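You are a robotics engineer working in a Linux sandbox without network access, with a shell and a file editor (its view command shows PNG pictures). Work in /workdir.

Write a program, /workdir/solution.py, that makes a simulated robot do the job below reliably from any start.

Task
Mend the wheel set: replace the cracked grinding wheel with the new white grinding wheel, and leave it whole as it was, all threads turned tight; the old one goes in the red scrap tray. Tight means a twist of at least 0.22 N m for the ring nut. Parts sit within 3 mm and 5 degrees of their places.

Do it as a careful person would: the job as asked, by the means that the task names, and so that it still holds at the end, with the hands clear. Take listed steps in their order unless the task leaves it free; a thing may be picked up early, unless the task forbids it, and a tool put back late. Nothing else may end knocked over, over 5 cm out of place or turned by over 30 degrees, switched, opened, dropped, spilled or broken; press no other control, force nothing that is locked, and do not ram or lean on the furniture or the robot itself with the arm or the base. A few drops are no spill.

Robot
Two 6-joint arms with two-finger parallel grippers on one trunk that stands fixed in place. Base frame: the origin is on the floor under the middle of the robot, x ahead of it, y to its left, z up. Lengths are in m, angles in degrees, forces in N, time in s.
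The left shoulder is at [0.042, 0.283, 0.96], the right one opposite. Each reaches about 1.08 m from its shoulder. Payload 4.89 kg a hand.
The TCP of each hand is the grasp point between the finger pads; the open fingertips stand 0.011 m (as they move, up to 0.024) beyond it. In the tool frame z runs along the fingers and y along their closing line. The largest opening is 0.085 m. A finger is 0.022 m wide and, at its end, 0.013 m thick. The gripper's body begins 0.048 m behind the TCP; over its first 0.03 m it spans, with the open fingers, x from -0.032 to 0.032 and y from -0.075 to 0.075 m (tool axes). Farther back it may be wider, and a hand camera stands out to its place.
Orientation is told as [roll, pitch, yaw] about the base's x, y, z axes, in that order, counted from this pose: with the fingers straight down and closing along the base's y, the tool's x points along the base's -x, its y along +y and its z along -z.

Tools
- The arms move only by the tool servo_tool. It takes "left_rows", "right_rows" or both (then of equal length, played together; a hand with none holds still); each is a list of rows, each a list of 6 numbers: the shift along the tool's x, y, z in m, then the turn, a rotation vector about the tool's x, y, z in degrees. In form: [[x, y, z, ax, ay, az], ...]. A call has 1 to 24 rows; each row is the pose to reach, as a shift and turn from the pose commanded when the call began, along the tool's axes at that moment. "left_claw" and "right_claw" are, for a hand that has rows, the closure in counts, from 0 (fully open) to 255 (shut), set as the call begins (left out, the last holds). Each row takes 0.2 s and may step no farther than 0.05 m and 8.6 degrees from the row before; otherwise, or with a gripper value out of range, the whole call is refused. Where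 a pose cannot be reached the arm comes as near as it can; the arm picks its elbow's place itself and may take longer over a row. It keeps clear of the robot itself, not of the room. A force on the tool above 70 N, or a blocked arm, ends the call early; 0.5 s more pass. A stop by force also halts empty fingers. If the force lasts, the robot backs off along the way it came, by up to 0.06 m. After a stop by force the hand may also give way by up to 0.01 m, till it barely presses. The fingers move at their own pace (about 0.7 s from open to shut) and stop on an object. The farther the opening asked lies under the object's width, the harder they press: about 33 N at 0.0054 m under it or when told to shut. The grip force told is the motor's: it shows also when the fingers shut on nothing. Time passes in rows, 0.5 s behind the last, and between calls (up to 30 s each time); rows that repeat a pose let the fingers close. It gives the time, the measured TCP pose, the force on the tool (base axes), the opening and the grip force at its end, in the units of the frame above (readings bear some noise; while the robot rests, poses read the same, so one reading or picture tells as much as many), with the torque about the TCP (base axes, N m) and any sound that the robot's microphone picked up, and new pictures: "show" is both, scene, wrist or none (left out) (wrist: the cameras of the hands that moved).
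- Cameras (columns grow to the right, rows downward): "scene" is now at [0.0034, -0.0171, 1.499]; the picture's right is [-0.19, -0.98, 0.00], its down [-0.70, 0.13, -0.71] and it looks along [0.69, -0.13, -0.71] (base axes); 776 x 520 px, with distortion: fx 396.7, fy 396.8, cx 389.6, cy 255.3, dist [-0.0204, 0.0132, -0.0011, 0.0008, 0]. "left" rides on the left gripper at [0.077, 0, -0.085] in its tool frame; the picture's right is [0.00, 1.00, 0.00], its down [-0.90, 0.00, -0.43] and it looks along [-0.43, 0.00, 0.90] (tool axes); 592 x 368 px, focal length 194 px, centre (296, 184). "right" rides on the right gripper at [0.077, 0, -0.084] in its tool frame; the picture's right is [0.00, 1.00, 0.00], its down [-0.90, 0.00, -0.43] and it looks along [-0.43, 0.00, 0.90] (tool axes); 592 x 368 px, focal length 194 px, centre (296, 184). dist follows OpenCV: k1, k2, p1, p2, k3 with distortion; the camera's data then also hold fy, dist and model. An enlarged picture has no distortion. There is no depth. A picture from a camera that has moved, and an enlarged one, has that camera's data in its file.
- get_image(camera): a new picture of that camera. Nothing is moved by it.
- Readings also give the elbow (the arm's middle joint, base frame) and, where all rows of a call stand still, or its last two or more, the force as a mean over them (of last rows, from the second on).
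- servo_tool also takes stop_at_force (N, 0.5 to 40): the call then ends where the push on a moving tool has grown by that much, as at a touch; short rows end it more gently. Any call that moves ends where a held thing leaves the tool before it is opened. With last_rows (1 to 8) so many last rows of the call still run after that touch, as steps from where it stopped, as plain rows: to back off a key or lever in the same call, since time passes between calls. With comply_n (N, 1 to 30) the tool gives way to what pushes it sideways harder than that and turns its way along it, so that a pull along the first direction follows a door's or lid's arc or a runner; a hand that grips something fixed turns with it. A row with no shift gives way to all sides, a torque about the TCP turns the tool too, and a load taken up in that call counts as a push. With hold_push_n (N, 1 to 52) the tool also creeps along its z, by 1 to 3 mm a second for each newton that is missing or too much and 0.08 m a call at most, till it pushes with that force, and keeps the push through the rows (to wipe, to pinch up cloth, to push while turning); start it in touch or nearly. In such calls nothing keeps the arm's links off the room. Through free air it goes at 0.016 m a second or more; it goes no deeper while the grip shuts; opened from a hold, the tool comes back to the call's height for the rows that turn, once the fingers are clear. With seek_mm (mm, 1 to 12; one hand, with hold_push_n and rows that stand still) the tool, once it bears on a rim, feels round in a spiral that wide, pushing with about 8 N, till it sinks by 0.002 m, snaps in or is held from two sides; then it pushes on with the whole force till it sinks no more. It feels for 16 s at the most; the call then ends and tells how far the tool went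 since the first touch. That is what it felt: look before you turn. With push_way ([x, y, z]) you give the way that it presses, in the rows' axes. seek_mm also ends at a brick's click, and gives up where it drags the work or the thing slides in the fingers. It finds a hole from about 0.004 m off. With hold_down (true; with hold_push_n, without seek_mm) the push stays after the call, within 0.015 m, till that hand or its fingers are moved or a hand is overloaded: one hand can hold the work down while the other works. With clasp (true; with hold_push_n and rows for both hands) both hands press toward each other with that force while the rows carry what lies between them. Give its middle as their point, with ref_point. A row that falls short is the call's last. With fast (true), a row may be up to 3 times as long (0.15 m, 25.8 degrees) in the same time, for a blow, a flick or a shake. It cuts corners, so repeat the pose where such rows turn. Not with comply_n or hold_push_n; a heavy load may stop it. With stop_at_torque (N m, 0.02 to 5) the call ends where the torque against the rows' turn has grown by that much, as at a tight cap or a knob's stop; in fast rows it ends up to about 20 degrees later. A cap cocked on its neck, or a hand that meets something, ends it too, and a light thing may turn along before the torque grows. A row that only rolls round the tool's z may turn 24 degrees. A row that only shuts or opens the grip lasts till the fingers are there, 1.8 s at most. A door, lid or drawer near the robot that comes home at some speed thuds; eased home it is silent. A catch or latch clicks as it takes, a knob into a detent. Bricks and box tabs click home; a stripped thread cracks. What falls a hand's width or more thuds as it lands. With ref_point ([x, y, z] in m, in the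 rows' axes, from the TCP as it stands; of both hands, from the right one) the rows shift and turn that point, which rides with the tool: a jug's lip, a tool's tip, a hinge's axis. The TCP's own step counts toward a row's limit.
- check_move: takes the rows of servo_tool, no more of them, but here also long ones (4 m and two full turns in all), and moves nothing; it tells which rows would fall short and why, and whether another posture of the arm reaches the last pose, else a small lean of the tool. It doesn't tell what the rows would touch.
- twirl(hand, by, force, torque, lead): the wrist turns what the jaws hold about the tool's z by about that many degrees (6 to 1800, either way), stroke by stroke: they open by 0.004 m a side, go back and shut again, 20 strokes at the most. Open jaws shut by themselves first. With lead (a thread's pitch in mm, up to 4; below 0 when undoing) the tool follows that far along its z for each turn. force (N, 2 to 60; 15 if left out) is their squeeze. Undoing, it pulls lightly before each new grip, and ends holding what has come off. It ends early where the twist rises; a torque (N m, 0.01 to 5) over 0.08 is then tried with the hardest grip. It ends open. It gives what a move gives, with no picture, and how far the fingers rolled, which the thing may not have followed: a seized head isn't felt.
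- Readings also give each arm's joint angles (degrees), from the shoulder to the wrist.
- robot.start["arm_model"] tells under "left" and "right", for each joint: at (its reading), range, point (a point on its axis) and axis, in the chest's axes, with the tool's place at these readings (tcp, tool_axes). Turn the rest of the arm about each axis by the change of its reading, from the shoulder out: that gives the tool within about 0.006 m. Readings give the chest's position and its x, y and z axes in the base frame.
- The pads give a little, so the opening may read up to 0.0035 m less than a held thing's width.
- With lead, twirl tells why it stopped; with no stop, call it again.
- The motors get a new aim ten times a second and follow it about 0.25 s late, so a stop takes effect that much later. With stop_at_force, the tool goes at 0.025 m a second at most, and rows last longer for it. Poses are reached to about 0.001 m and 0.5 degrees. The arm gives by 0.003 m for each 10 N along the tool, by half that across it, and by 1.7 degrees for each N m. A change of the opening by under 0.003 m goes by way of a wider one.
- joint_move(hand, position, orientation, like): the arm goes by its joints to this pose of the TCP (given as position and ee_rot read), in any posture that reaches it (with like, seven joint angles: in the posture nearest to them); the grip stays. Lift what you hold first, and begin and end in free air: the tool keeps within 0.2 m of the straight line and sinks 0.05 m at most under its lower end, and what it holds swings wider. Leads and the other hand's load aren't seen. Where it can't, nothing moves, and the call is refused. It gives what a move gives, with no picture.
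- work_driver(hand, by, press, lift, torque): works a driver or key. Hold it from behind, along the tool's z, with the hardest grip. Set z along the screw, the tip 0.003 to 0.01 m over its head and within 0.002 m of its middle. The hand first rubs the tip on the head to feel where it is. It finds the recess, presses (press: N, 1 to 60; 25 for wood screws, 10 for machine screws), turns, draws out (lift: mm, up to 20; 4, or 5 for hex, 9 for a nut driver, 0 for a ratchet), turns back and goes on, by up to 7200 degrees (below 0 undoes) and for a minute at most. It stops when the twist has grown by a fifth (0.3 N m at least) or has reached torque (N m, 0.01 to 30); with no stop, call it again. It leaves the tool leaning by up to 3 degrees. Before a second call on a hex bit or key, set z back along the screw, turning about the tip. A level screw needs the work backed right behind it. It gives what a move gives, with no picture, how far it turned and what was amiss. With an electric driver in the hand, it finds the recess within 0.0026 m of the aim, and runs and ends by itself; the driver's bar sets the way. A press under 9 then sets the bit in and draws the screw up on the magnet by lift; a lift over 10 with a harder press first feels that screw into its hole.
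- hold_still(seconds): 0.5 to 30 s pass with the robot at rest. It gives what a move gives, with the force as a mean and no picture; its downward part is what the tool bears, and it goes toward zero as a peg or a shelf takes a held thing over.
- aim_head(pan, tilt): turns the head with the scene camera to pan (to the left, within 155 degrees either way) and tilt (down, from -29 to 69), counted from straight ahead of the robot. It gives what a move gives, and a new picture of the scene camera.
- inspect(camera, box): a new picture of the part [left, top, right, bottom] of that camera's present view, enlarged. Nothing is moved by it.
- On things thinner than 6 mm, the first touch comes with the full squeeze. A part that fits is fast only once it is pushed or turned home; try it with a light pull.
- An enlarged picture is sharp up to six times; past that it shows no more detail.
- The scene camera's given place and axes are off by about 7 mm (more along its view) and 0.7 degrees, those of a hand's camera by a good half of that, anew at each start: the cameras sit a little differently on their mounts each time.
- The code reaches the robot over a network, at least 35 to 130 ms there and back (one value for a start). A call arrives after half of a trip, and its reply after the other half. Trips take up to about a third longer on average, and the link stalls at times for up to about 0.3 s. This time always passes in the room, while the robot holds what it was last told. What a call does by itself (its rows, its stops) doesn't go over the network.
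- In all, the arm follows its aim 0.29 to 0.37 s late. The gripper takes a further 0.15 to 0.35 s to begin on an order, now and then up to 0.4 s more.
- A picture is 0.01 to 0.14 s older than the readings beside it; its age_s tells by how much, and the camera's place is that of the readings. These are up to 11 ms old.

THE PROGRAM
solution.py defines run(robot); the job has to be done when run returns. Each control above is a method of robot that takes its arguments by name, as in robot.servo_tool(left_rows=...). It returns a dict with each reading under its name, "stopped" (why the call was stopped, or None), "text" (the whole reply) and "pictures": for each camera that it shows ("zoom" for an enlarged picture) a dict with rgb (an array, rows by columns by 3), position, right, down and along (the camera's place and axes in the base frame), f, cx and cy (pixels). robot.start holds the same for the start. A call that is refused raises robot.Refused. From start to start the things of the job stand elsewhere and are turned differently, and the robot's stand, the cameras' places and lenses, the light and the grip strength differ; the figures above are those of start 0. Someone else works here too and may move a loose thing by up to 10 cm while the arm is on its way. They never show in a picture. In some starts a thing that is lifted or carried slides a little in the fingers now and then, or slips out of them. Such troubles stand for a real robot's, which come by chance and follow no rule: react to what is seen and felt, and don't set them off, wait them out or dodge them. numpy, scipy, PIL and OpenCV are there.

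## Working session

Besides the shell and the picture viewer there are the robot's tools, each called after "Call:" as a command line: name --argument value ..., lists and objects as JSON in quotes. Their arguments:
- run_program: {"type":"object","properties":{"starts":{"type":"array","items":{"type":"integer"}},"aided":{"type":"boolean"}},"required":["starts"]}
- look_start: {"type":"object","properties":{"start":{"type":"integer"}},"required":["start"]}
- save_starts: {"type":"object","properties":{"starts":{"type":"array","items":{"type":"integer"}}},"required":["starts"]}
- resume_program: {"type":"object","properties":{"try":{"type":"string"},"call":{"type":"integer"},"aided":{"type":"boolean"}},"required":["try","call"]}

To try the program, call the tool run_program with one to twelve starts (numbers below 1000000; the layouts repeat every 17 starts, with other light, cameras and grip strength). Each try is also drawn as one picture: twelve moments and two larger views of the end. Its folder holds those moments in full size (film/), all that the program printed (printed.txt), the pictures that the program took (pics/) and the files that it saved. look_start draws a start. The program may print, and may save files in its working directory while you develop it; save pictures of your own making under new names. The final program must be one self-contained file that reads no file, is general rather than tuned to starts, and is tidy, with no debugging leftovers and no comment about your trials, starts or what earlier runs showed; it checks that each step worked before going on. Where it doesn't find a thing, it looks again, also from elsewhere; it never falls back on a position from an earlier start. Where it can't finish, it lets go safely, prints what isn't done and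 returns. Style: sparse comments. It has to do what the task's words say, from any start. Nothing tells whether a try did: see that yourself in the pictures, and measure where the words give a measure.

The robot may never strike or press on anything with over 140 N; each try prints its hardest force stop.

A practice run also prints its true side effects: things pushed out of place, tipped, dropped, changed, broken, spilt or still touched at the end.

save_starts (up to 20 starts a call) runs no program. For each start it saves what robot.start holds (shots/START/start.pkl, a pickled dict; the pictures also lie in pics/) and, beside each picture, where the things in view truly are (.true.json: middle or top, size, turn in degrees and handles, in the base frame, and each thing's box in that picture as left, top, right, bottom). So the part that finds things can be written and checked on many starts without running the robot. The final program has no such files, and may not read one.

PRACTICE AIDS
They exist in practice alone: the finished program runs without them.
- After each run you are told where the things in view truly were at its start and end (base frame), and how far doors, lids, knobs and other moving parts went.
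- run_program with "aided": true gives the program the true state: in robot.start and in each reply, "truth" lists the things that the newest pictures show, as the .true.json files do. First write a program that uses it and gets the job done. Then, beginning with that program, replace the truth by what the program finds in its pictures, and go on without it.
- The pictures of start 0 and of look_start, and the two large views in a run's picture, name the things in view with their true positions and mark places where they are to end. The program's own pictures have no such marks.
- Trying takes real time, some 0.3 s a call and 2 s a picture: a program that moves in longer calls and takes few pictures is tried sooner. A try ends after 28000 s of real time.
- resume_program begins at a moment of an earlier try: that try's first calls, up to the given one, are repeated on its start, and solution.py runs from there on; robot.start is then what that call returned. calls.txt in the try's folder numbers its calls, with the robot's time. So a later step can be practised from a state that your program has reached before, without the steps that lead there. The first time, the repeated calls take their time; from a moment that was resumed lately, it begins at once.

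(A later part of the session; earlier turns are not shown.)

```bash
cd /workdir && cat dev/vision.py
```

```text
class View:
    """A picture with its colours balanced on the blue bench. `mount` corrects the camera's given place."""

    def __init__(self, picture, mount):
        self.mount = mount
        self.position = np.array(picture['position'], float)
        self.axes = Rotation.from_matrix(np.c_[picture['right'], picture['down'], picture['along']]).as_matrix()
        self.focal = np.array([picture['f'], picture.get('fy', picture['f'])], float)
        self.middle = np.array([picture['cx'], picture['cy']], float)
        rgb = np.ascontiguousarray(picture['rgb'])
        if 'dist' in picture:
            lens = np.r_[np.c_[np.diag(self.focal), self.middle], [[0, 0, 1]]]
            rgb = cv2.undistort(rgb, lens, np.array(picture['dist'], float))
        rgb = cv2.GaussianBlur(rgb.astype(np.float32), (0, 0), 0.7) + 4
        r, g, b = cv2.split(rgb)
        bench = (b > 1.35 * r) & (b > 1.16 * g) & (g > 40)
        if bench.sum() > 500:
            rgb *= (BENCH_COLOUR / np.median(rgb[bench], axis=0)).astype(np.float32)
        else:
            rgb /= 110
        r, g, b = cv2.split(rgb)
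        self.light, self.red, self.blue = np.log((r + g + b) / 3), np.log(r / g), np.log(b / g)
        self.yellow = -self.blue - 2 * self.red
        self.colour = cv2.merge([(r + g + b) / 3, r - g, b - g])
        self._edges, self._likes = None, {}

    def place(self):
        return self.position + self.axes @ self.mount[:3], self.axes @ turn(self.mount[3:])

    def project(self, points):
        position, axes = self.place()
        local = (points - position) @ axes
        return local[..., :2] / np.maximum(local[..., 2:], 1e-3) * self.focal + self.middle

    def rays(self, pixels):
        return np.c_[(pixels - self.middle) / self.focal, np.ones(len(pixels))] @ self.place()[1].T

    def looks_like(self, thing):
        if thing not in self._likes:
            like = np.ones_like(self.light)
            for name, (low, high) in thing.look.items():
                channel, soft = getattr(self, name), 0.2 if name == 'light' else 0.08
                like *= np.clip(1 + np.minimum(channel - low, high - channel) / soft, 0, 1)
            self._likes[thing] = like
        return self._likes[thing]

    def edges(self):
        """Edge points to a fraction of a pixel, with their normals and weights."""
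        if self._edges is None:
            dx, dy = (cv2.Sobel(self.colour, cv2.CV_32F, *way, scale=0.125) for way in ((1, 0), (0, 1)))
            xx, yy, xy = (dx * dx).sum(2), (dy * dy).sum(2), (dx * dy).sum(2)
            size = np.sqrt((xx + yy + np.hypot(xx - yy, 2 * xy)) / 2)
            angle = np.arctan2(2 * xy, xx - yy) / 2
            normals = cv2.merge([np.cos(angle), np.sin(angle)])
            grid = np.dstack(np.meshgrid(np.arange(size.shape[1]), np.arange(size.shape[0]))).astype(np.float32)
            before, after = (sample(size, grid + way * normals) for way in (-1, 1))
            peak = (size > before) & (size >= after) & (size > 0.03)
            peak[:2] = peak[-2:] = peak[:, :2] = peak[:, -2:] = False
            shift = (after - before)[peak] / (2 * size - before - after)[peak] / 2
            self._edges = grid[peak] + normals[peak] * shift[:, None], normals[peak], np.minimum(size[peak] / 0.1, 1)
        return self._edges


def sample(image, pixels):
    return cv2.remap(image, np.clip(pixels, -9, 9999).astype(np.float32), None, cv2.INTER_LINEAR)


def axis_of(pose):
    """A pose is the middle of a thing and its turn as a rotation vector in degrees."""
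    return turn(pose[3:])[:, 2]


def tilt_of(pose):
    return float(np.degrees(np.arccos(min(1.0, abs(axis_of(pose)[2])))))


def pose_of(middle, axis=UP):
    return np.r_[middle, lean_of(axis if axis[2] >= 0 else -axis)]


class Disc:
    """A wheel or ring: its measures, with the bore or label as `inner`, and the ranges of colour that it shows."""

    def __init__(self, name, width, thickness, inner, **look):
        self.name, self.radius, self.thickness, self.inner, self.look = name, width / 2, thickness, inner / 2, look
        self.is_wheel = width > 0.1

    def sag(self, poses):
        """How far the lowest point lies under the middle."""
        tilts = np.radians(np.linalg.norm(poses[..., 3:5], axis=-1))
        return self.radius * np.abs(np.sin(tilts)) + self.thickness / 2 * np.abs(np.cos(tilts))

    def outline(self, eyes):
        """The edges that show from `eyes`, in the disc's own axes: points, ways out, weight and whether paired."""
        face = np.where(eyes[:, None, 2:] < 0, -UP, UP)
        half, square = self.thickness / 2, eyes[:, 2] ** 2 / (eyes ** 2).sum(1) + 1e-6
        edges = [(ROUND * self.radius + face * half, ROUND, square, False),
                 (ROUND * self.inner + face * half, -ROUND, square, False)]
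        if not self.is_wheel:
            rim = np.where((eyes @ ROUND.T > self.radius)[..., None], -face, face)
            edges.append((ROUND * self.radius + rim * half, (ROUND + rim) * 0.8, (1 - square) ** 2, True))
        return edges

    def circles(self):
        """Radius, height and wall (1 outer, -1 inner) that has to face the camera. Rings have chamfers."""
        half = self.thickness / 2
        if self.is_wheel:
            return [(self.radius, half, 0), (self.radius, -half, 1), (self.inner, half, 0)]
        return [(self.radius - 0.0003, half + 0.0003, 0), (self.radius - 0.0003, 0.0012 - half, 1),
                (self.inner, half - 0.0005, 0), (self.inner, 0.002 - half, -1)]


class Tray:
    name, look, half = 'scrap tray', dict(red=(0.6, 4), blue=(-1, 1)), np.array([0.11, 0.115])
    radius, thickness = 0.16, 0.03

    def sag(self, poses):
        return self.thickness / 2

    def wall(self, gap=0.0):
        along = np.linspace(-0.85, 0.85, 9)
        square = [(a, side) for a in along for side in (-1, 1)] + [(side, a) for a in along for side in (-1, 1)]
        return np.c_[np.array(square) * (self.half + gap), np.full(len(square), self.thickness / 2)]

    def outline(self, eyes):
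        return [(self.wall()[None], self.wall(1.0) - self.wall(), np.ones(len(eyes)), False)]


def match(thing, views, poses, sharpness=1.0):
    """For each pose, the share of the outline that has the thing's colour inside and another one outside."""
    turns, gap, scores = turn(poses[:, 3:]), (0.002 + 0.02 * thing.radius) * sharpness, []
    for view in views:
        total = weights = 0
        for points, ways, weight, paired in thing.outline(((view.place()[0] - poses[:, None, :3]) @ turns)[:, 0]):
            on, off = (view.project((points + ways * step) @ turns.transpose(0, 2, 1) + poses[:, None, :3])
                       for step in (-gap, gap))
            contrast = np.linalg.norm(sample(view.colour, on) - sample(view.colour, off), axis=2)
            fits = sample(view.looks_like(thing), on) * contrast / (contrast + 0.12)
            if paired:
                fits = np.minimum(fits, np.roll(fits, len(ROUND) // 2, axis=1))
            total, weights = total + fits.mean(1) * weight, weights + weight
        scores.append(total / weights)
    return np.mean(scores, axis=0)


def climb(thing, views, poses, spread, allow):
    """Hill-climbs from the best of the given poses. `allow` clips poses to those that can be. Gives pose and score."""
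    poses = poses[np.argsort(-match(thing, views, poses))[:200]]
    for scale in np.geomspace(1, 0.08, 24):
        steps = RANDOM.normal(size=(len(poses), 12, 7)) * scale
        steps[:, 0] = 0
        trials = poses[:, None] + steps[..., :6] * spread
        trials[..., :3] += (poses[:, None, :3] - views[0].position) * steps[..., 6:] * 0.04 / len(views) ** 2
        trials = allow(trials.reshape(-1, 6))
        scores = match(thing, views, trials, max(0.6, scale)).reshape(len(poses), -1)
        order = np.argsort(-scores.max(1))[:max(10, int(len(poses) * 0.88))]
        poses = trials.reshape(len(poses), -1, 6)[order, scores.argmax(1)[order]]
    return poses[0], float(scores.max())


def search(thing, views, low, high, lean=0.0, floor=None):
    """Looks for a thing that leans by up to `lean` degrees, with its lowest point in a box and not above `floor`."""
    spin = 45.0 * (thing is TRAY)

    def allow(poses):
        poses = np.clip(poses, np.r_[low[:2], 0, -lean, -lean, -spin], np.r_[high[:2], 2, lean, lean, spin])
        highest = high[2] if floor is None else np.minimum(high[2], floor(poses))
        poses[:, 2] = np.clip(poses[:, 2] - thing.sag(poses), low[2], highest) + thing.sag(poses)
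        return poses

    guesses = []
    for view in views:
        rows, columns = np.nonzero(view.looks_like(thing) > 0.6)
        count = min(len(rows) * 50, 150000)
        if not count:
            continue
        picks, ways = RANDOM.integers(len(rows), size=count), RANDOM.uniform(0, 2 * np.pi, count)
        leans = lean * np.clip(RANDOM.uniform(-0.8, 1.2, count), 0, 1) ** 1.5
        poses = np.c_[np.zeros((count, 3)), np.cos(ways) * leans, np.sin(ways) * leans, RANDOM.uniform(-spin, spin, count)]
        poses[:, 2] = low[2] + (high[2] - low[2]) * RANDOM.random(count) ** (1 if floor is None else 4) + thing.sag(poses)
        face = np.vstack([points[0] - ways * 0.003 for points, ways, _, _ in thing.outline(UP[None])[:2]])
        offsets = Rotation.from_rotvec(poses[:, 3:], degrees=True).apply(face[RANDOM.integers(len(face), size=count)])
        origin, rays = view.place()[0], view.rays(np.c_[columns[picks], rows[picks]])
        depths = (poses[:, 2] + offsets[:, 2] - origin[2]) / np.minimum(rays[:, 2], -1e-3)
        poses[:, :3] = origin + rays * depths[:, None] - offsets
        poses = poses[np.all((poses[:, :2] >= low[:2]) & (poses[:, :2] <= high[:2]), axis=1)][:50000]
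        guesses += list(poses[np.abs(allow(poses) - poses).max(1, initial=0) < 0.002][:24000 // len(views)])
    if not guesses:
        return pose_of((low + high) / 2), 0.0
    spread = np.r_[[0.002 + 0.05 * thing.radius] * 2, 0.001, min(lean, 8), min(lean, 8), spin / 10]
    return climb(thing, views, np.array(guesses), spread, allow)


def nudge(thing, views, pose, spread):
    """Climbs from a pose, only in the ways that `spread` leaves free."""
    spread = np.array(spread, float)
    return climb(thing, views, np.tile(pose, (40, 1)), spread, lambda poses: np.clip(poses, pose - 6 * spread, pose + 6 * spread))


def off_circle(view, pose, circle, pixels):
    """For pixels: how far they lie off the circle (m), the way out from its middle, and whether that side shows."""
    radius, height, wall = circle
    origin, axis, rays = view.place()[0], axis_of(pose), view.rays(pixels)
    if (origin - pose[:3]) @ axis < 0:
        axis = -axis
    middle = pose[:3] + axis * height
    out = origin + rays * ((middle - origin) @ axis / (rays @ axis))[:, None] - middle
    distance = np.linalg.norm(out, axis=1)
    return distance - radius, out / distance[:, None], wall * (out * rays).sum(1) <= 0


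def pair_edges(view, disc, pose, reach):
    """Gives the picture's edge points to the nearest circles of a disc: (circle, pixels, px per m, weights, ways)."""
    pixels, normals, weights = view.edges()
    near = np.abs(off_circle(view, pose, (0, 0, 0), pixels)[0]) < disc.radius + 0.04
    pixels, normals, weights = pixels[near], normals[near], weights[near]
    found = []
    for circle in disc.circles():
        off, ways, shows = off_circle(view, pose, circle, pixels)
        slope = np.stack([off_circle(view, pose, circle, pixels + step)[0] - off for step in np.eye(2) * 0.1], 1) * 10
        scale = 1 / np.linalg.norm(slope, axis=1)
        along = np.abs((slope * normals).sum(1)) * scale > 0.9
        found.append((np.where(shows & along, np.abs(off) * scale, np.inf), scale, ways))
    nearest = np.argmin([gaps for gaps, _, _ in found], axis=0)
    pairs = []
    for index, (circle, (gaps, scale, ways)) in enumerate(zip(disc.circles(), found)):
        mine = (nearest == index) & (gaps < reach)
        pairs.append((circle, pixels[mine], scale[mine], weights[mine], ways[mine]))
    return pairs


def fit_edges(disc, views, unpack, slack, reaches=(4, 3, 2, 1.5)):
    """Fits a disc's circles to edges. `unpack` makes a pose of values that are expected within about `slack`."""
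    slack = np.array(slack, float)
    values = np.zeros(len(slack))
    for reach in reaches:
        pairs = [(view, pair) for view in views for pair in pair_edges(view, disc, unpack(values * slack), reach)]

        def errors(trial):
            pose = unpack(trial * slack)
            gaps = [(off_circle(view, pose, circle, pixels)[0] * scale, weights)
                    for view, (circle, pixels, scale, weights, _) in pairs]
            return np.concatenate([trial] + [gap * weights / (1 + (3 * gap / reach) ** 2) ** 0.25 for gap, weights in gaps])

        values = least_squares(errors, values, max_nfev=10).x
    return unpack(values * slack)


def support(disc, views, pose):
    """The share of the disc's upper circles along which the pictures show an edge."""
    shares = []
    for view in views:
        across = turn(pose[3:])[:, :2]
        sectors = {(circle[0], int(np.degrees(np.arctan2(*(way @ across))) // 10))
                   for circle, _, _, _, ways in pair_edges(view, disc, pose, 1.2) for way in ways}
        shares.append(len(sectors) / 72)
    return float(np.mean(shares))


def refine(disc, views, pose, lean=10.0):
    pose = fit_edges(disc, views, lambda values: pose + np.r_[values, 0], [0.01, 0.01, 0.01, lean, lean])
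    return pose_of(pose[:3], axis_of(pose))


RANDOM = np.random.default_rng(0)
ROUND = np.array([heading(angle) for angle in range(0, 360, 15)])
BENCH_COLOUR = np.array([0.79, 1.0, 1.29])
GREY = dict(red=(-0.1, 0.1), blue=(-0.12, 0.1))
OLD = Disc('cracked wheel', 0.15, 0.015, 0.072, light=(-0.3, 0.35), red=(-0.1, 0.15), blue=(-0.35, 0.1))
NEW = Disc('white wheel', 0.15, 0.015, 0.072, light=(0.4, 3), **GREY)
FLANGE = Disc('flange', 0.054, 0.013, 0.0324, light=(-2.5, -0.2), **GREY)
SPACER = Disc('spacer ring', 0.044, 0.011, 0.0324, red=(0.0, 0.35), yellow=(0.2, 3))
NUT = Disc('ring nut', 0.05, 0.015, 0.03, light=(-0.2, 3), **GREY)
TRAY = Tray()
```

```bash
cd /workdir && sed -n 1,420p dev/job.py
```

```text
SIDE = {'left': 1, 'right': -1}
REACH = 0.92
PITCH = 0.002
# Heights over the bench.
SHOULDER_TOP, SHAFT_TOP, POST_TOP, PEG_TOP, TRAY_FLOOR, STACK_TOP = 0.052, 0.1, 0.04, 0.048, 0.004, 0.106
CLEAR = 0.151
SEATS = {OLD: 0.052, NEW: 0.052, FLANGE: 0.067, SPACER: 0.08, NUT: 0.091}
CLASP_OPENING, CLASP_LEAN, CLASP_FORCE = 0.06, 15, 28
BORE, BORE_GRIP = 0.0155, 0.064
BACK = 0.13
TRIES = 8


class Stuck(Exception):
    pass


def apart(one, other):
    return float(np.linalg.norm(one[:2] - other[:2]))


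def arm_line(hand, position, along=-UP):
    """From the foot of the arm to its wrist, for a tool at this position that points `along`."""
    return position - 0.28 * along - [0.06, 0.42 * SIDE[hand], 0.96]


def stretch(hand, places):
    return np.linalg.norm(places[..., :2] - [0.06, 0.42 * SIDE[hand]], axis=-1)


def nearer_hand(*places):
    return min(HANDS, key=lambda hand: max(stretch(hand, place) for place in places))


def hand_points(opening):
    """Points on the fingers, the gripper's body and the camera, in tool axes."""
    tip, inner = tip_reach(opening), opening / 2
    half = [(x, inner + y, tip - back) for x in (-0.011, 0.011) for y in (0, 0.013) for back in (0, 0.015, 0.03)]
    half += [(x, y, z) for x in (-0.018, 0.018) for y, z in ((inner + 0.026, tip - 0.043), (0.066, -0.04))]
    half += [(x, y, z) for x in (-0.034, 0.034) for y in (0.012, 0.04, 0.072) for z in (-0.05, -0.08)]
    half += [(x, 0.02, -0.068) for x in (0.06, 0.095)]
    return np.array([(x, y * side, z) for x, y, z in half for side in (-1, 1)])


def disc_points(disc, pose):
    radii = np.linspace(disc.radius, BORE, 4)
    faces = [heading(angle) * radius + UP * disc.thickness * side / 2
             for angle in range(0, 360, 15) for radius in radii for side in (-1, 1)]
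    return np.array(faces) @ turn(pose[3:]).T + pose[:3]


def clearance(points, posts):
    """How far the points keep from upright cylinders given as x, y, radius, bottom, top."""
    beside = np.linalg.norm(points[:, None, :2] - posts[:, :2], axis=2) - posts[:, 2]
    heights = points[:, 2:]
    return float(np.maximum(beside, np.maximum(heights - posts[:, 4], posts[:, 3] - heights)).min())


def clasp_poses(middle, radius):
    """Both hands lean out, with their four fingertips on a circle."""
    poses = {}
    for hand, side in SIDE.items():
        axes = down(90 * side) @ turn([0, CLASP_LEAN, 0])
        edge = middle + [0, side * np.sqrt(radius ** 2 - CLASP_OPENING ** 2 / 4), 0]
        poses[hand] = edge - axes @ [0.011, 0, tip_reach(CLASP_OPENING)], axes
    return poses


class Bench:
    """What is known of the bench and the things on it, and how to look for them."""

    def __init__(self, robot):
        self.arms = Arms(robot)
        self.mounts = {camera: np.zeros(6) for camera in ('scene', *HANDS)}
        self.poses = {}
        self.hub = self.stand = self.top = self.hand = self.spots = self.room = None
        self.away = set(HANDS)

    def level(self, place, disc, bottom=0.0):
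        return pose_of(at(place, self.top + bottom + disc.thickness / 2))

    def seat(self, disc):
        return self.level(self.hub, disc, SEATS[disc])

    def posts(self, without=None):
        """Everything on the bench as upright cylinders."""
        fixed = [(self.hub, 0.07, 0.012), (self.hub, 0.027, SHOULDER_TOP), (self.hub, 0.015, SHAFT_TOP),
                 (self.stand, 0.058, 0.012), (self.stand, 0.025, POST_TOP), (self.stand, 0.013, PEG_TOP)]
        posts = [(*place[:2], radius, self.top, self.top + height) for place, radius, height in fixed]
        for thing, pose in self.poses.items():
            if thing is TRAY:
                wall = TRAY.wall() @ turn(pose[3:]).T + pose[:3]
                posts += [(x, y, 0.006, self.top, z) for x, y, z in wall]
                posts.append((*pose[:2], TRAY.half[0], self.top, self.top + TRAY_FLOOR))
            elif thing is not without:
                heights = disc_points(thing, pose)[:, 2]
                posts.append((*pose[:2], thing.radius, heights.min(), heights.max()))
        return np.array(posts)

    def free_spot(self, disc):
        """The nearest place to the hub with room for the disc and the fingers."""
        posts, hub_gap = self.posts(disc), np.linalg.norm(self.spots - self.hub, axis=1)

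        def gap(offset):
            return (np.linalg.norm((self.spots + offset)[:, None] - posts[:, :2], axis=2) - posts[:, 2]).min(1)

        if disc.is_wheel:
            fingers = np.min([gap(np.array([x, y])) for x in (-0.04, 0.04) for y in (-0.09, 0.09)], axis=0)
            lack = np.maximum.reduce([0.082 - gap(0), 0.025 - fingers, 0.08 - self.room])
        else:
            wheel_way = np.abs(self.spots[:, 1] - self.hub[1])
            too_far = stretch(self.hand, self.spots) - (REACH - 0.06)
            lack = np.maximum.reduce([0.06 - gap(0), 0.07 - self.room, 0.155 - wheel_way, too_far])
        return self.spots[np.argmin(hub_gap + 20 * np.maximum(lack, 0))]

    def rest(self, *hands):
        """Takes hands up and aside, out of the head camera's view of the bench."""
        hands = [hand for hand in hands if hand in self.away]
        if hands:
            self.rise(*hands)
            middle = 0.0 if self.hub is None else self.hub[1]
            aside = {hand: SIDE[hand] * (0.44 + max(0.0, middle * SIDE[hand])) for hand in hands}
            self.arms.move({hand: (np.array([0.52, aside[hand], 1.03]), down()) for hand in hands}, rest=1)
            self.away -= set(hands)

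    def rise(self, *hands):
        height = 0.0 if self.top is None else self.top + CLEAR
        low = {hand: (at(self.arms.aim[hand][0], height), self.arms.aim[hand][1])
               for hand in hands if self.arms.aim[hand][0][2] < height - 0.002}
        if low:
            self.arms.move(low, step=0.025)

    def travel(self, goals, opening):
        """Brings empty hands to poses by way of a height that clears the work. Returns why it stopped, or None."""
        arms, height = self.arms, self.top + CLEAR
        self.rest(*(hand for hand in HANDS if hand not in goals))
        self.rise(*goals)
        self.away |= set(goals)
        claws = {hand: counts(opening) for hand in goals}
        high = {hand: (at(position, max(position[2], height)), axes) for hand, (position, axes) in goals.items()}
        stopped = arms.settle(high, claws, within=0.002)
        if not stopped and any(position[2] < height for position, _ in goals.values()):
            stopped = arms.settle(goals, within=0.0012, step=0.02, stop_at_force=10)
        return stopped

    def look(self, camera):
        return View(self.arms.call('get_image', camera=camera)['pictures'][camera], self.mounts[camera])

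    def hand_for(self, place):
        return self.hand if stretch(self.hand, place) < REACH - 0.03 else nearer_hand(place)

    def look_at(self, place, yaw, height=0.14):
        """A hand camera's picture of a place, aslant so that the metal does not glare."""
        hand = self.hand_for(place)
        axes = down(yaw * SIDE[hand])
        position = place[:3] + axes[:, 0] * 0.025 + UP * height
        position[0] = min(position[0], self.hub[0] + BACK - 0.09)
        position[2] = max(position[2], self.top + CLEAR)
        line = arm_line(hand, position)
        position[:2] -= line[:2] * max(0.0, 1 - (REACH - 0.01) / np.linalg.norm(line)) * 1.1
        self.travel({hand: (position, axes)}, 0.085)
        return self.look(hand)

    def overview(self):
        self.rest(*HANDS)
        view = self.look('scene')
        corners = view.project(np.array([at(self.hub + [x, y], self.top) for x in (-0.25, 0.2) for y in (-0.48, 0.48)]))
        box = np.clip([corners.min(0), corners.max(0)], 0, view.light.shape[::-1]).astype(int)
        reply = self.arms.call('inspect', camera='scene', box=box.ravel().tolist())
        return View(reply['pictures']['zoom'], self.mounts['scene'])

    def spot(self, thing, views):
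        """Searches pictures for a thing that rests on the bench or on something else."""
        low, high = at(self.hub + [-0.215, -0.55], self.top - 0.001), at(self.hub + [BACK, 0.55], self.top + 0.002)
        if thing is TRAY:
            return search(thing, views, low, high)
        posts = self.posts(thing)

        def floor(poses):
            under = np.hypot(poses[:, :1] - posts[:, 0], poses[:, 1:2] - posts[:, 1]) < posts[:, 2] + thing.radius
            return np.where(under, posts[:, 4], self.top).max(1) + 0.004

        return search(thing, views, low, high + UP * STACK_TOP, 45 if thing.is_wheel else 90, floor)

    def places_to_look(self, disc):
        if disc in self.poses:
            yield self.poses[disc]
        pose, score = self.spot(disc, [self.overview()])
        if score > 0.25:
            yield pose
        for offset in ((0, 0), (-0.12, 0), (0.04, 0.14), (0.04, -0.14), (-0.12, 0.22), (-0.12, -0.22), (0, 0.4), (0, -0.4)):
            yield at(self.hub + offset, self.top + 0.03)

    def look_round(self, disc, place):
        views = [self.look_at(place, 90)]
        for yaw in (0, -90):
            views.append(self.look_at(place, yaw))
            pose, score = self.spot(disc, views)
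            if score > 0.45:
                break
        return score, pose, views

    def find(self, disc):
        """Finds a disc however it lies: where it was, where the head sees it, or else anywhere on the bench."""
        sightings = []
        for place in self.places_to_look(disc):
            score, pose, views = self.look_round(disc, place)
            if score > 0.12 and apart(pose, place) > 0.04:
                score, pose, views = self.look_round(disc, pose)
            sightings.append((score, pose, views))
            if score > 0.33:
                break
        score, pose, views = max(sightings, key=lambda sighting: sighting[0])
        if score < 0.2:
            self.poses.pop(disc, None)
            raise Stuck(f'the {disc.name} is not to be found')
        pose = refine(disc, views, pose) if tilt_of(pose) < 45 else pose_of(pose[:3], axis_of(pose))
        if tilt_of(pose) < 6 and abs(pose[2] - self.level(pose, disc)[2]) < 0.0025:
            near = pose[:2]
            pose = fit_edges(disc, views, lambda xy: self.level(near + xy, disc), [0.01] * 2)
        self.poses[disc] = pose
        return pose

    def still_there(self, disc, hand):
        """Whether the hand's camera shows the disc where it was found."""
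        pose = self.poses[disc]
        now, score = nudge(disc, [self.look(hand)], pose, [0.002, 0.002, 0, 0, 0, 0])
        return score > (0.3 if tilt_of(pose) < 45 else 0.2) and apart(now, pose) < 0.005

    def find_tray(self):
        pose, score = self.spot(TRAY, [self.overview()])
        for offset in ((-0.05, 0.25), (-0.05, -0.25)):
            if score < 0.5:
                pose, score = self.spot(TRAY, [self.look_at(at(self.hub + offset, self.top), 0, 0.3)])
        if score < 0.5:
            raise Stuck('the scrap tray is not to be found')
        self.poses[TRAY] = pose
        return pose

    def sight_wheel(self):
        """The cracked wheel's rough place, from the head camera."""
        self.rest(*HANDS)
        for pan in (None, 0, 25, -25):
            if pan is not None:
                self.arms.call('aim_head', pan=pan, tilt=45)
            view = self.look('scene')
            pose, score = search(OLD, [view], np.array([0.45, -0.5, 0.65]), np.array([1.05, 0.5, 0.9]))
            if score > 0.38:
                return refine(OLD, [view], pose, lean=0.01)
        raise Stuck('the wheel set is not to be found')

    def calibrate(self, hand, wheel):
        """Views of the cracked wheel from three sides give both its place and the hand camera's."""
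        views, seen = [], []
        back = np.array([-0.055, 0.025 * SIDE[hand]])
        for yaw, height in ((0, 0.17), (-90 * SIDE[hand], 0.105), (0, 0.105), (90 * SIDE[hand], 0.105)):
            self.top = wheel[2] - SEATS[OLD] - OLD.thickness / 2
            self.travel({hand: (at(wheel[:2] + back, wheel[2] + height), down(yaw))}, 0.085)
            view = self.look(hand)
            pose, score = search(OLD, [view], wheel[:3] - 0.08, wheel[:3] + 0.08)
            if score > 0.35:
                wheel = refine(OLD, [view], pose, lean=0.01)
                views.append(view)
                seen.append(wheel[:3])
        if len(views) < 3:
            raise Stuck(f'the {hand} camera does not see the cracked wheel')
        system = np.vstack([np.c_[np.eye(3), -view.axes] for view in views] + [np.c_[np.zeros((3, 3)), np.eye(3) * 0.05]])
        first = np.linalg.lstsq(system, np.r_[np.ravel(seen), 0, 0, 0], rcond=None)[0]

        def unpack(values):
            self.mounts[hand][:] = np.r_[first[3:] + values[3:6], values[6:]]
            return pose_of(first[:3] + np.r_[values[:2], 0])

        wheel = fit_edges(OLD, views, unpack, [0.004] * 6 + [0.4] * 3)
        return wheel, views[-1].axes.T @ UP

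    def feel(self, top, yaw=0, force=3.0, opening=0.038):
        """Lowers the fingertips on both sides of the shaft, and gives the height at which they meet something."""
        arms, hand, tip = self.arms, self.hand, tip_reach(opening)
        self.travel({hand: (at(self.hub, max(top + 0.016, self.top + SHAFT_TOP + 0.012) + tip), down(yaw))}, opening)
        arms.go(hand, at(self.hub, top - 0.012 + tip), step=0.003, stop_at_force=force)
        height = arms.pose(hand)[0][2] - tip
        self.rise(hand)
        return height

    def survey(self):
        wheel = self.sight_wheel()
        self.hub = wheel[:2]
        self.hand = nearer_hand(wheel)
        seen = {}
        for hand in sorted(HANDS, key=lambda hand: hand == self.hand):
            seen[hand] = self.calibrate(hand, wheel)
            wheel = seen[hand][0]
        self.hub = wheel[:2]
        self.top = wheel[2] - SEATS[OLD] - OLD.thickness / 2
        felt = self.feel(self.top + STACK_TOP) - STACK_TOP
        if abs(felt - self.top) > 0.0115:
            raise Stuck('the ring nut is not where the pictures put it')
        self.top = felt
        self.poses = {disc: self.seat(disc) for disc in (OLD, FLANGE, SPACER, NUT)}
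        for hand, (wheel, upward) in seen.items():
            self.mounts[hand][:3] += upward * (self.poses[OLD][2] - wheel[2])

        view = self.overview()
        near = self.poses[OLD]
        sighted = refine(OLD, [view], search(OLD, [view], near[:3] - 0.04, near[:3] + 0.04)[0], lean=0.01)
        ray = sighted[:3] - view.position
        self.mounts['scene'][:3] = view.axes.T @ (near[:3] - view.position - ray * (near[2] - view.position[2]) / ray[2])
        grid = np.stack(np.meshgrid(np.arange(-0.3, 0.15, 0.005), np.arange(-0.5, 0.5, 0.005)), 2) + self.hub
        bare = sample(view.blue - view.red, view.project(np.dstack([grid, np.full(grid.shape[:2], self.top)]))) > 0.25
        room = cv2.distanceTransform(np.pad(bare, 1).astype(np.uint8), cv2.DIST_L2, 5)[1:-1, 1:-1] * 0.005
        self.spots, self.room = grid[room > 0.03], room[room > 0.03]
        low = at(self.hub + [-0.2, -0.55], self.top)
        pose, score = search(NEW, [view], low, low + [0.2 + BACK, 1.1, STACK_TOP])
        self.stand = pose[:2]
        if score > 0.4:
            self.poses[NEW] = pose
        self.find_tray()
        self.stand = self.find(NEW)[:2]


class Job(Bench):

    def holds(self, hand, width):
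        return abs(self.arms.opening(hand) - width) < 0.005 and self.arms.last[hand + '_grasp_force'] > 10

    def grip_width(self, disc):
        return BORE_GRIP if disc.is_wheel else 2 * disc.radius

    def approach_width(self, disc):
        return self.grip_width(disc) + (0.011 if disc.is_wheel else 0.022)

    def plan_grip(self, disc, hand):
        """Rings are gripped across, wheels from bore to rim. Picks the pose of the hand that has most room."""
        pose, posts, width = self.poses[disc], self.posts(disc), self.grip_width(disc)
        axis, tilt = axis_of(pose), tilt_of(pose)
        points = hand_points(self.approach_width(disc))
        deep = disc.thickness / 2 - 0.0015 - (PEG_TOP - POST_TOP) * (apart(pose, self.stand) < 0.01)
        if disc.is_wheel:
            tilted = turn(pose[3:] * min(1, 40 / tilt)) if tilt > 4 else np.eye(3)
            grips = [(tilted @ down(yaw), 0, side) for yaw in range(-120, 121, 5) for side in (-1, 1)]
        else:
            grips = [(down(yaw) @ turn([0, lean, 0]), lean, 0) for yaw in range(-120, 121, 5) for lean in (0, -35, 35)]
        options = []
        for axes, lean, side in grips:
            if abs(axes[:, 1] @ axis) > 0.1:
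                continue
            tips = pose[:3] + axes[:, 1] * side * (disc.radius - width / 2) + axes[:, 0] * 0.011 * np.sign(lean)
            position = tips + (axes[:, 2] if disc.is_wheel else -UP) * deep - axes[:, 2] * tip_reach(width)
            lowest = (hand_points(width) @ axes.T + position)[:, 2].min()
            lift = max(0.0, self.top + 0.001 - lowest)
            position = position + axes[:, 2] * lift / axes[2, 2]
            way_in = np.vstack([points @ axes.T + position - axes[:, 2] * back for back in (0.004, 0.02, 0.04, 0.06)])
            room = min(0.01, clearance(way_in, posts[posts[:, 4] > lowest + lift - 0.001]),
                       self.hub[0] + BACK + 0.01 - way_in[:, 0].max())
            strain = max(0.0, np.linalg.norm(arm_line(hand, position - axes[:, 2] * 0.06, axes[:, 2])) - REACH)
            options.append((room - strain - lift - abs(lean) * 2e-4 - abs(yaw_of(axes)) * 1e-5, position, axes))
        return max(options, key=lambda option: option[0])[1:]

    def pick(self, disc, hand):
        """Grips a disc that was just found. False if it is no longer there."""
        arms, width, opening = self.arms, self.grip_width(disc), self.approach_width(disc)
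        position, axes = self.plan_grip(disc, hand)
        if not self.travel({hand: (position - axes[:, 2] * 0.06, axes)}, opening):
            stopped = arms.settle({hand: (position - axes[:, 2] * 0.028, axes)}, within=0.0012, step=0.015, stop_at_force=10)
            if not stopped and self.still_there(disc, hand) and not arms.go(hand, position, step=0.004, rest=1, stop_at_force=6):
                arms.claw(hand, 255)
                if self.holds(hand, width):
                    return True
                arms.claw(hand, counts(opening))
        self.back_off(hand)
        return False

    def carry(self, disc, hands, goal, yaw=None):
        """Carries a held disc, low over whatever is on the way, until it is above the goal. False if it fell short."""
        arms, pose, posts = self.arms, self.poses[disc], self.posts(disc)
        grips = {hand: arms.aim[hand] for hand in hands}
        spin = 0 if yaw is None else yaw - yaw_of(grips[hands[0]][1])
        tilt = max(tilt_of(pose), 0.1)
        righting = -pose[3:] / tilt * (min(tilt, 60) if disc.is_wheel else np.clip(tilt - 50, 0, 35))
        rows = int(np.ceil(max(1, apart(pose, goal) / 0.012, (abs(spin) + np.linalg.norm(righting)) / 6)))
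        steps, needs = [], []
        for share in np.linspace(0, 1, rows + 1):
            swing = turn(UP * spin * share) @ turn(righting * share)
            middle = pose[:3] + (goal[:3] - pose[:3]) * share
            step = {hand: (middle + swing @ (place - pose[:3]), swing @ axes) for hand, (place, axes) in grips.items()}
            points = np.vstack([(disc_points(disc, pose) - pose[:3]) @ swing.T + middle] +
                               [hand_points(arms.opening(hand)) @ axes.T + place for hand, (place, axes) in step.items()])
            near = np.linalg.norm(points[:, None, :2] - posts[:, :2], axis=2) < posts[:, 2] + 0.012
            floors = np.where(near, posts[:, 4], self.top + TRAY.thickness * (disc.is_wheel and len(hands) == 1)).max(1)
            needs.append(middle[2] + (floors - points[:, 2]).max() + 0.01)
            steps.append((step, middle))
        order = np.arange(rows + 1)
        heights = (np.array(needs) - 0.018 * np.abs(order[:, None] - order)).max(1)
        heights[0], heights[-1] = max(heights[0], pose[2]), max(heights[-1], goal[2] + 0.01)
        path = [{hand: (place + UP * (height - middle[2]), axes) for hand, (place, axes) in step.items()}
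                for (step, middle), height in zip(steps, heights)]
        lifted = not arms.move(path[0], step=0.006, rest=1) and self.still_holds(disc, hands)
        if lifted and not arms.play({hand: [step[hand] for step in path[1:] + path[-1:] * 2] for hand in hands}):
            self.poses[disc] = pose_of(at(goal, heights[-1]))
            return self.still_holds(disc, hands)
        self.poses[disc] = pose_of(pose[:3] + np.mean([arms.pose(hand)[0] - grips[hand][0] for hand in hands], axis=0))
        return False

    def still_holds(self, disc, hands):
        if len(hands) == 1:
            return self.holds(hands[0], self.grip_width(disc))
        return all(self.arms.force(hand)[1] * SIDE[hand] > 8 for hand in hands)

    def back_off(self, hand):
        position, axes = self.arms.aim[hand]
        self.arms.go(hand, position - axes[:, 2] * 0.03, step=0.01)
        self.rise(hand)

    def let_go(self, disc, hands):
        arms = self.arms
        if len(hands) == 1:
            arms.claw(hands[0], counts(self.grip_width(disc) + (0.011 if disc.is_wheel else 0.016)))
```

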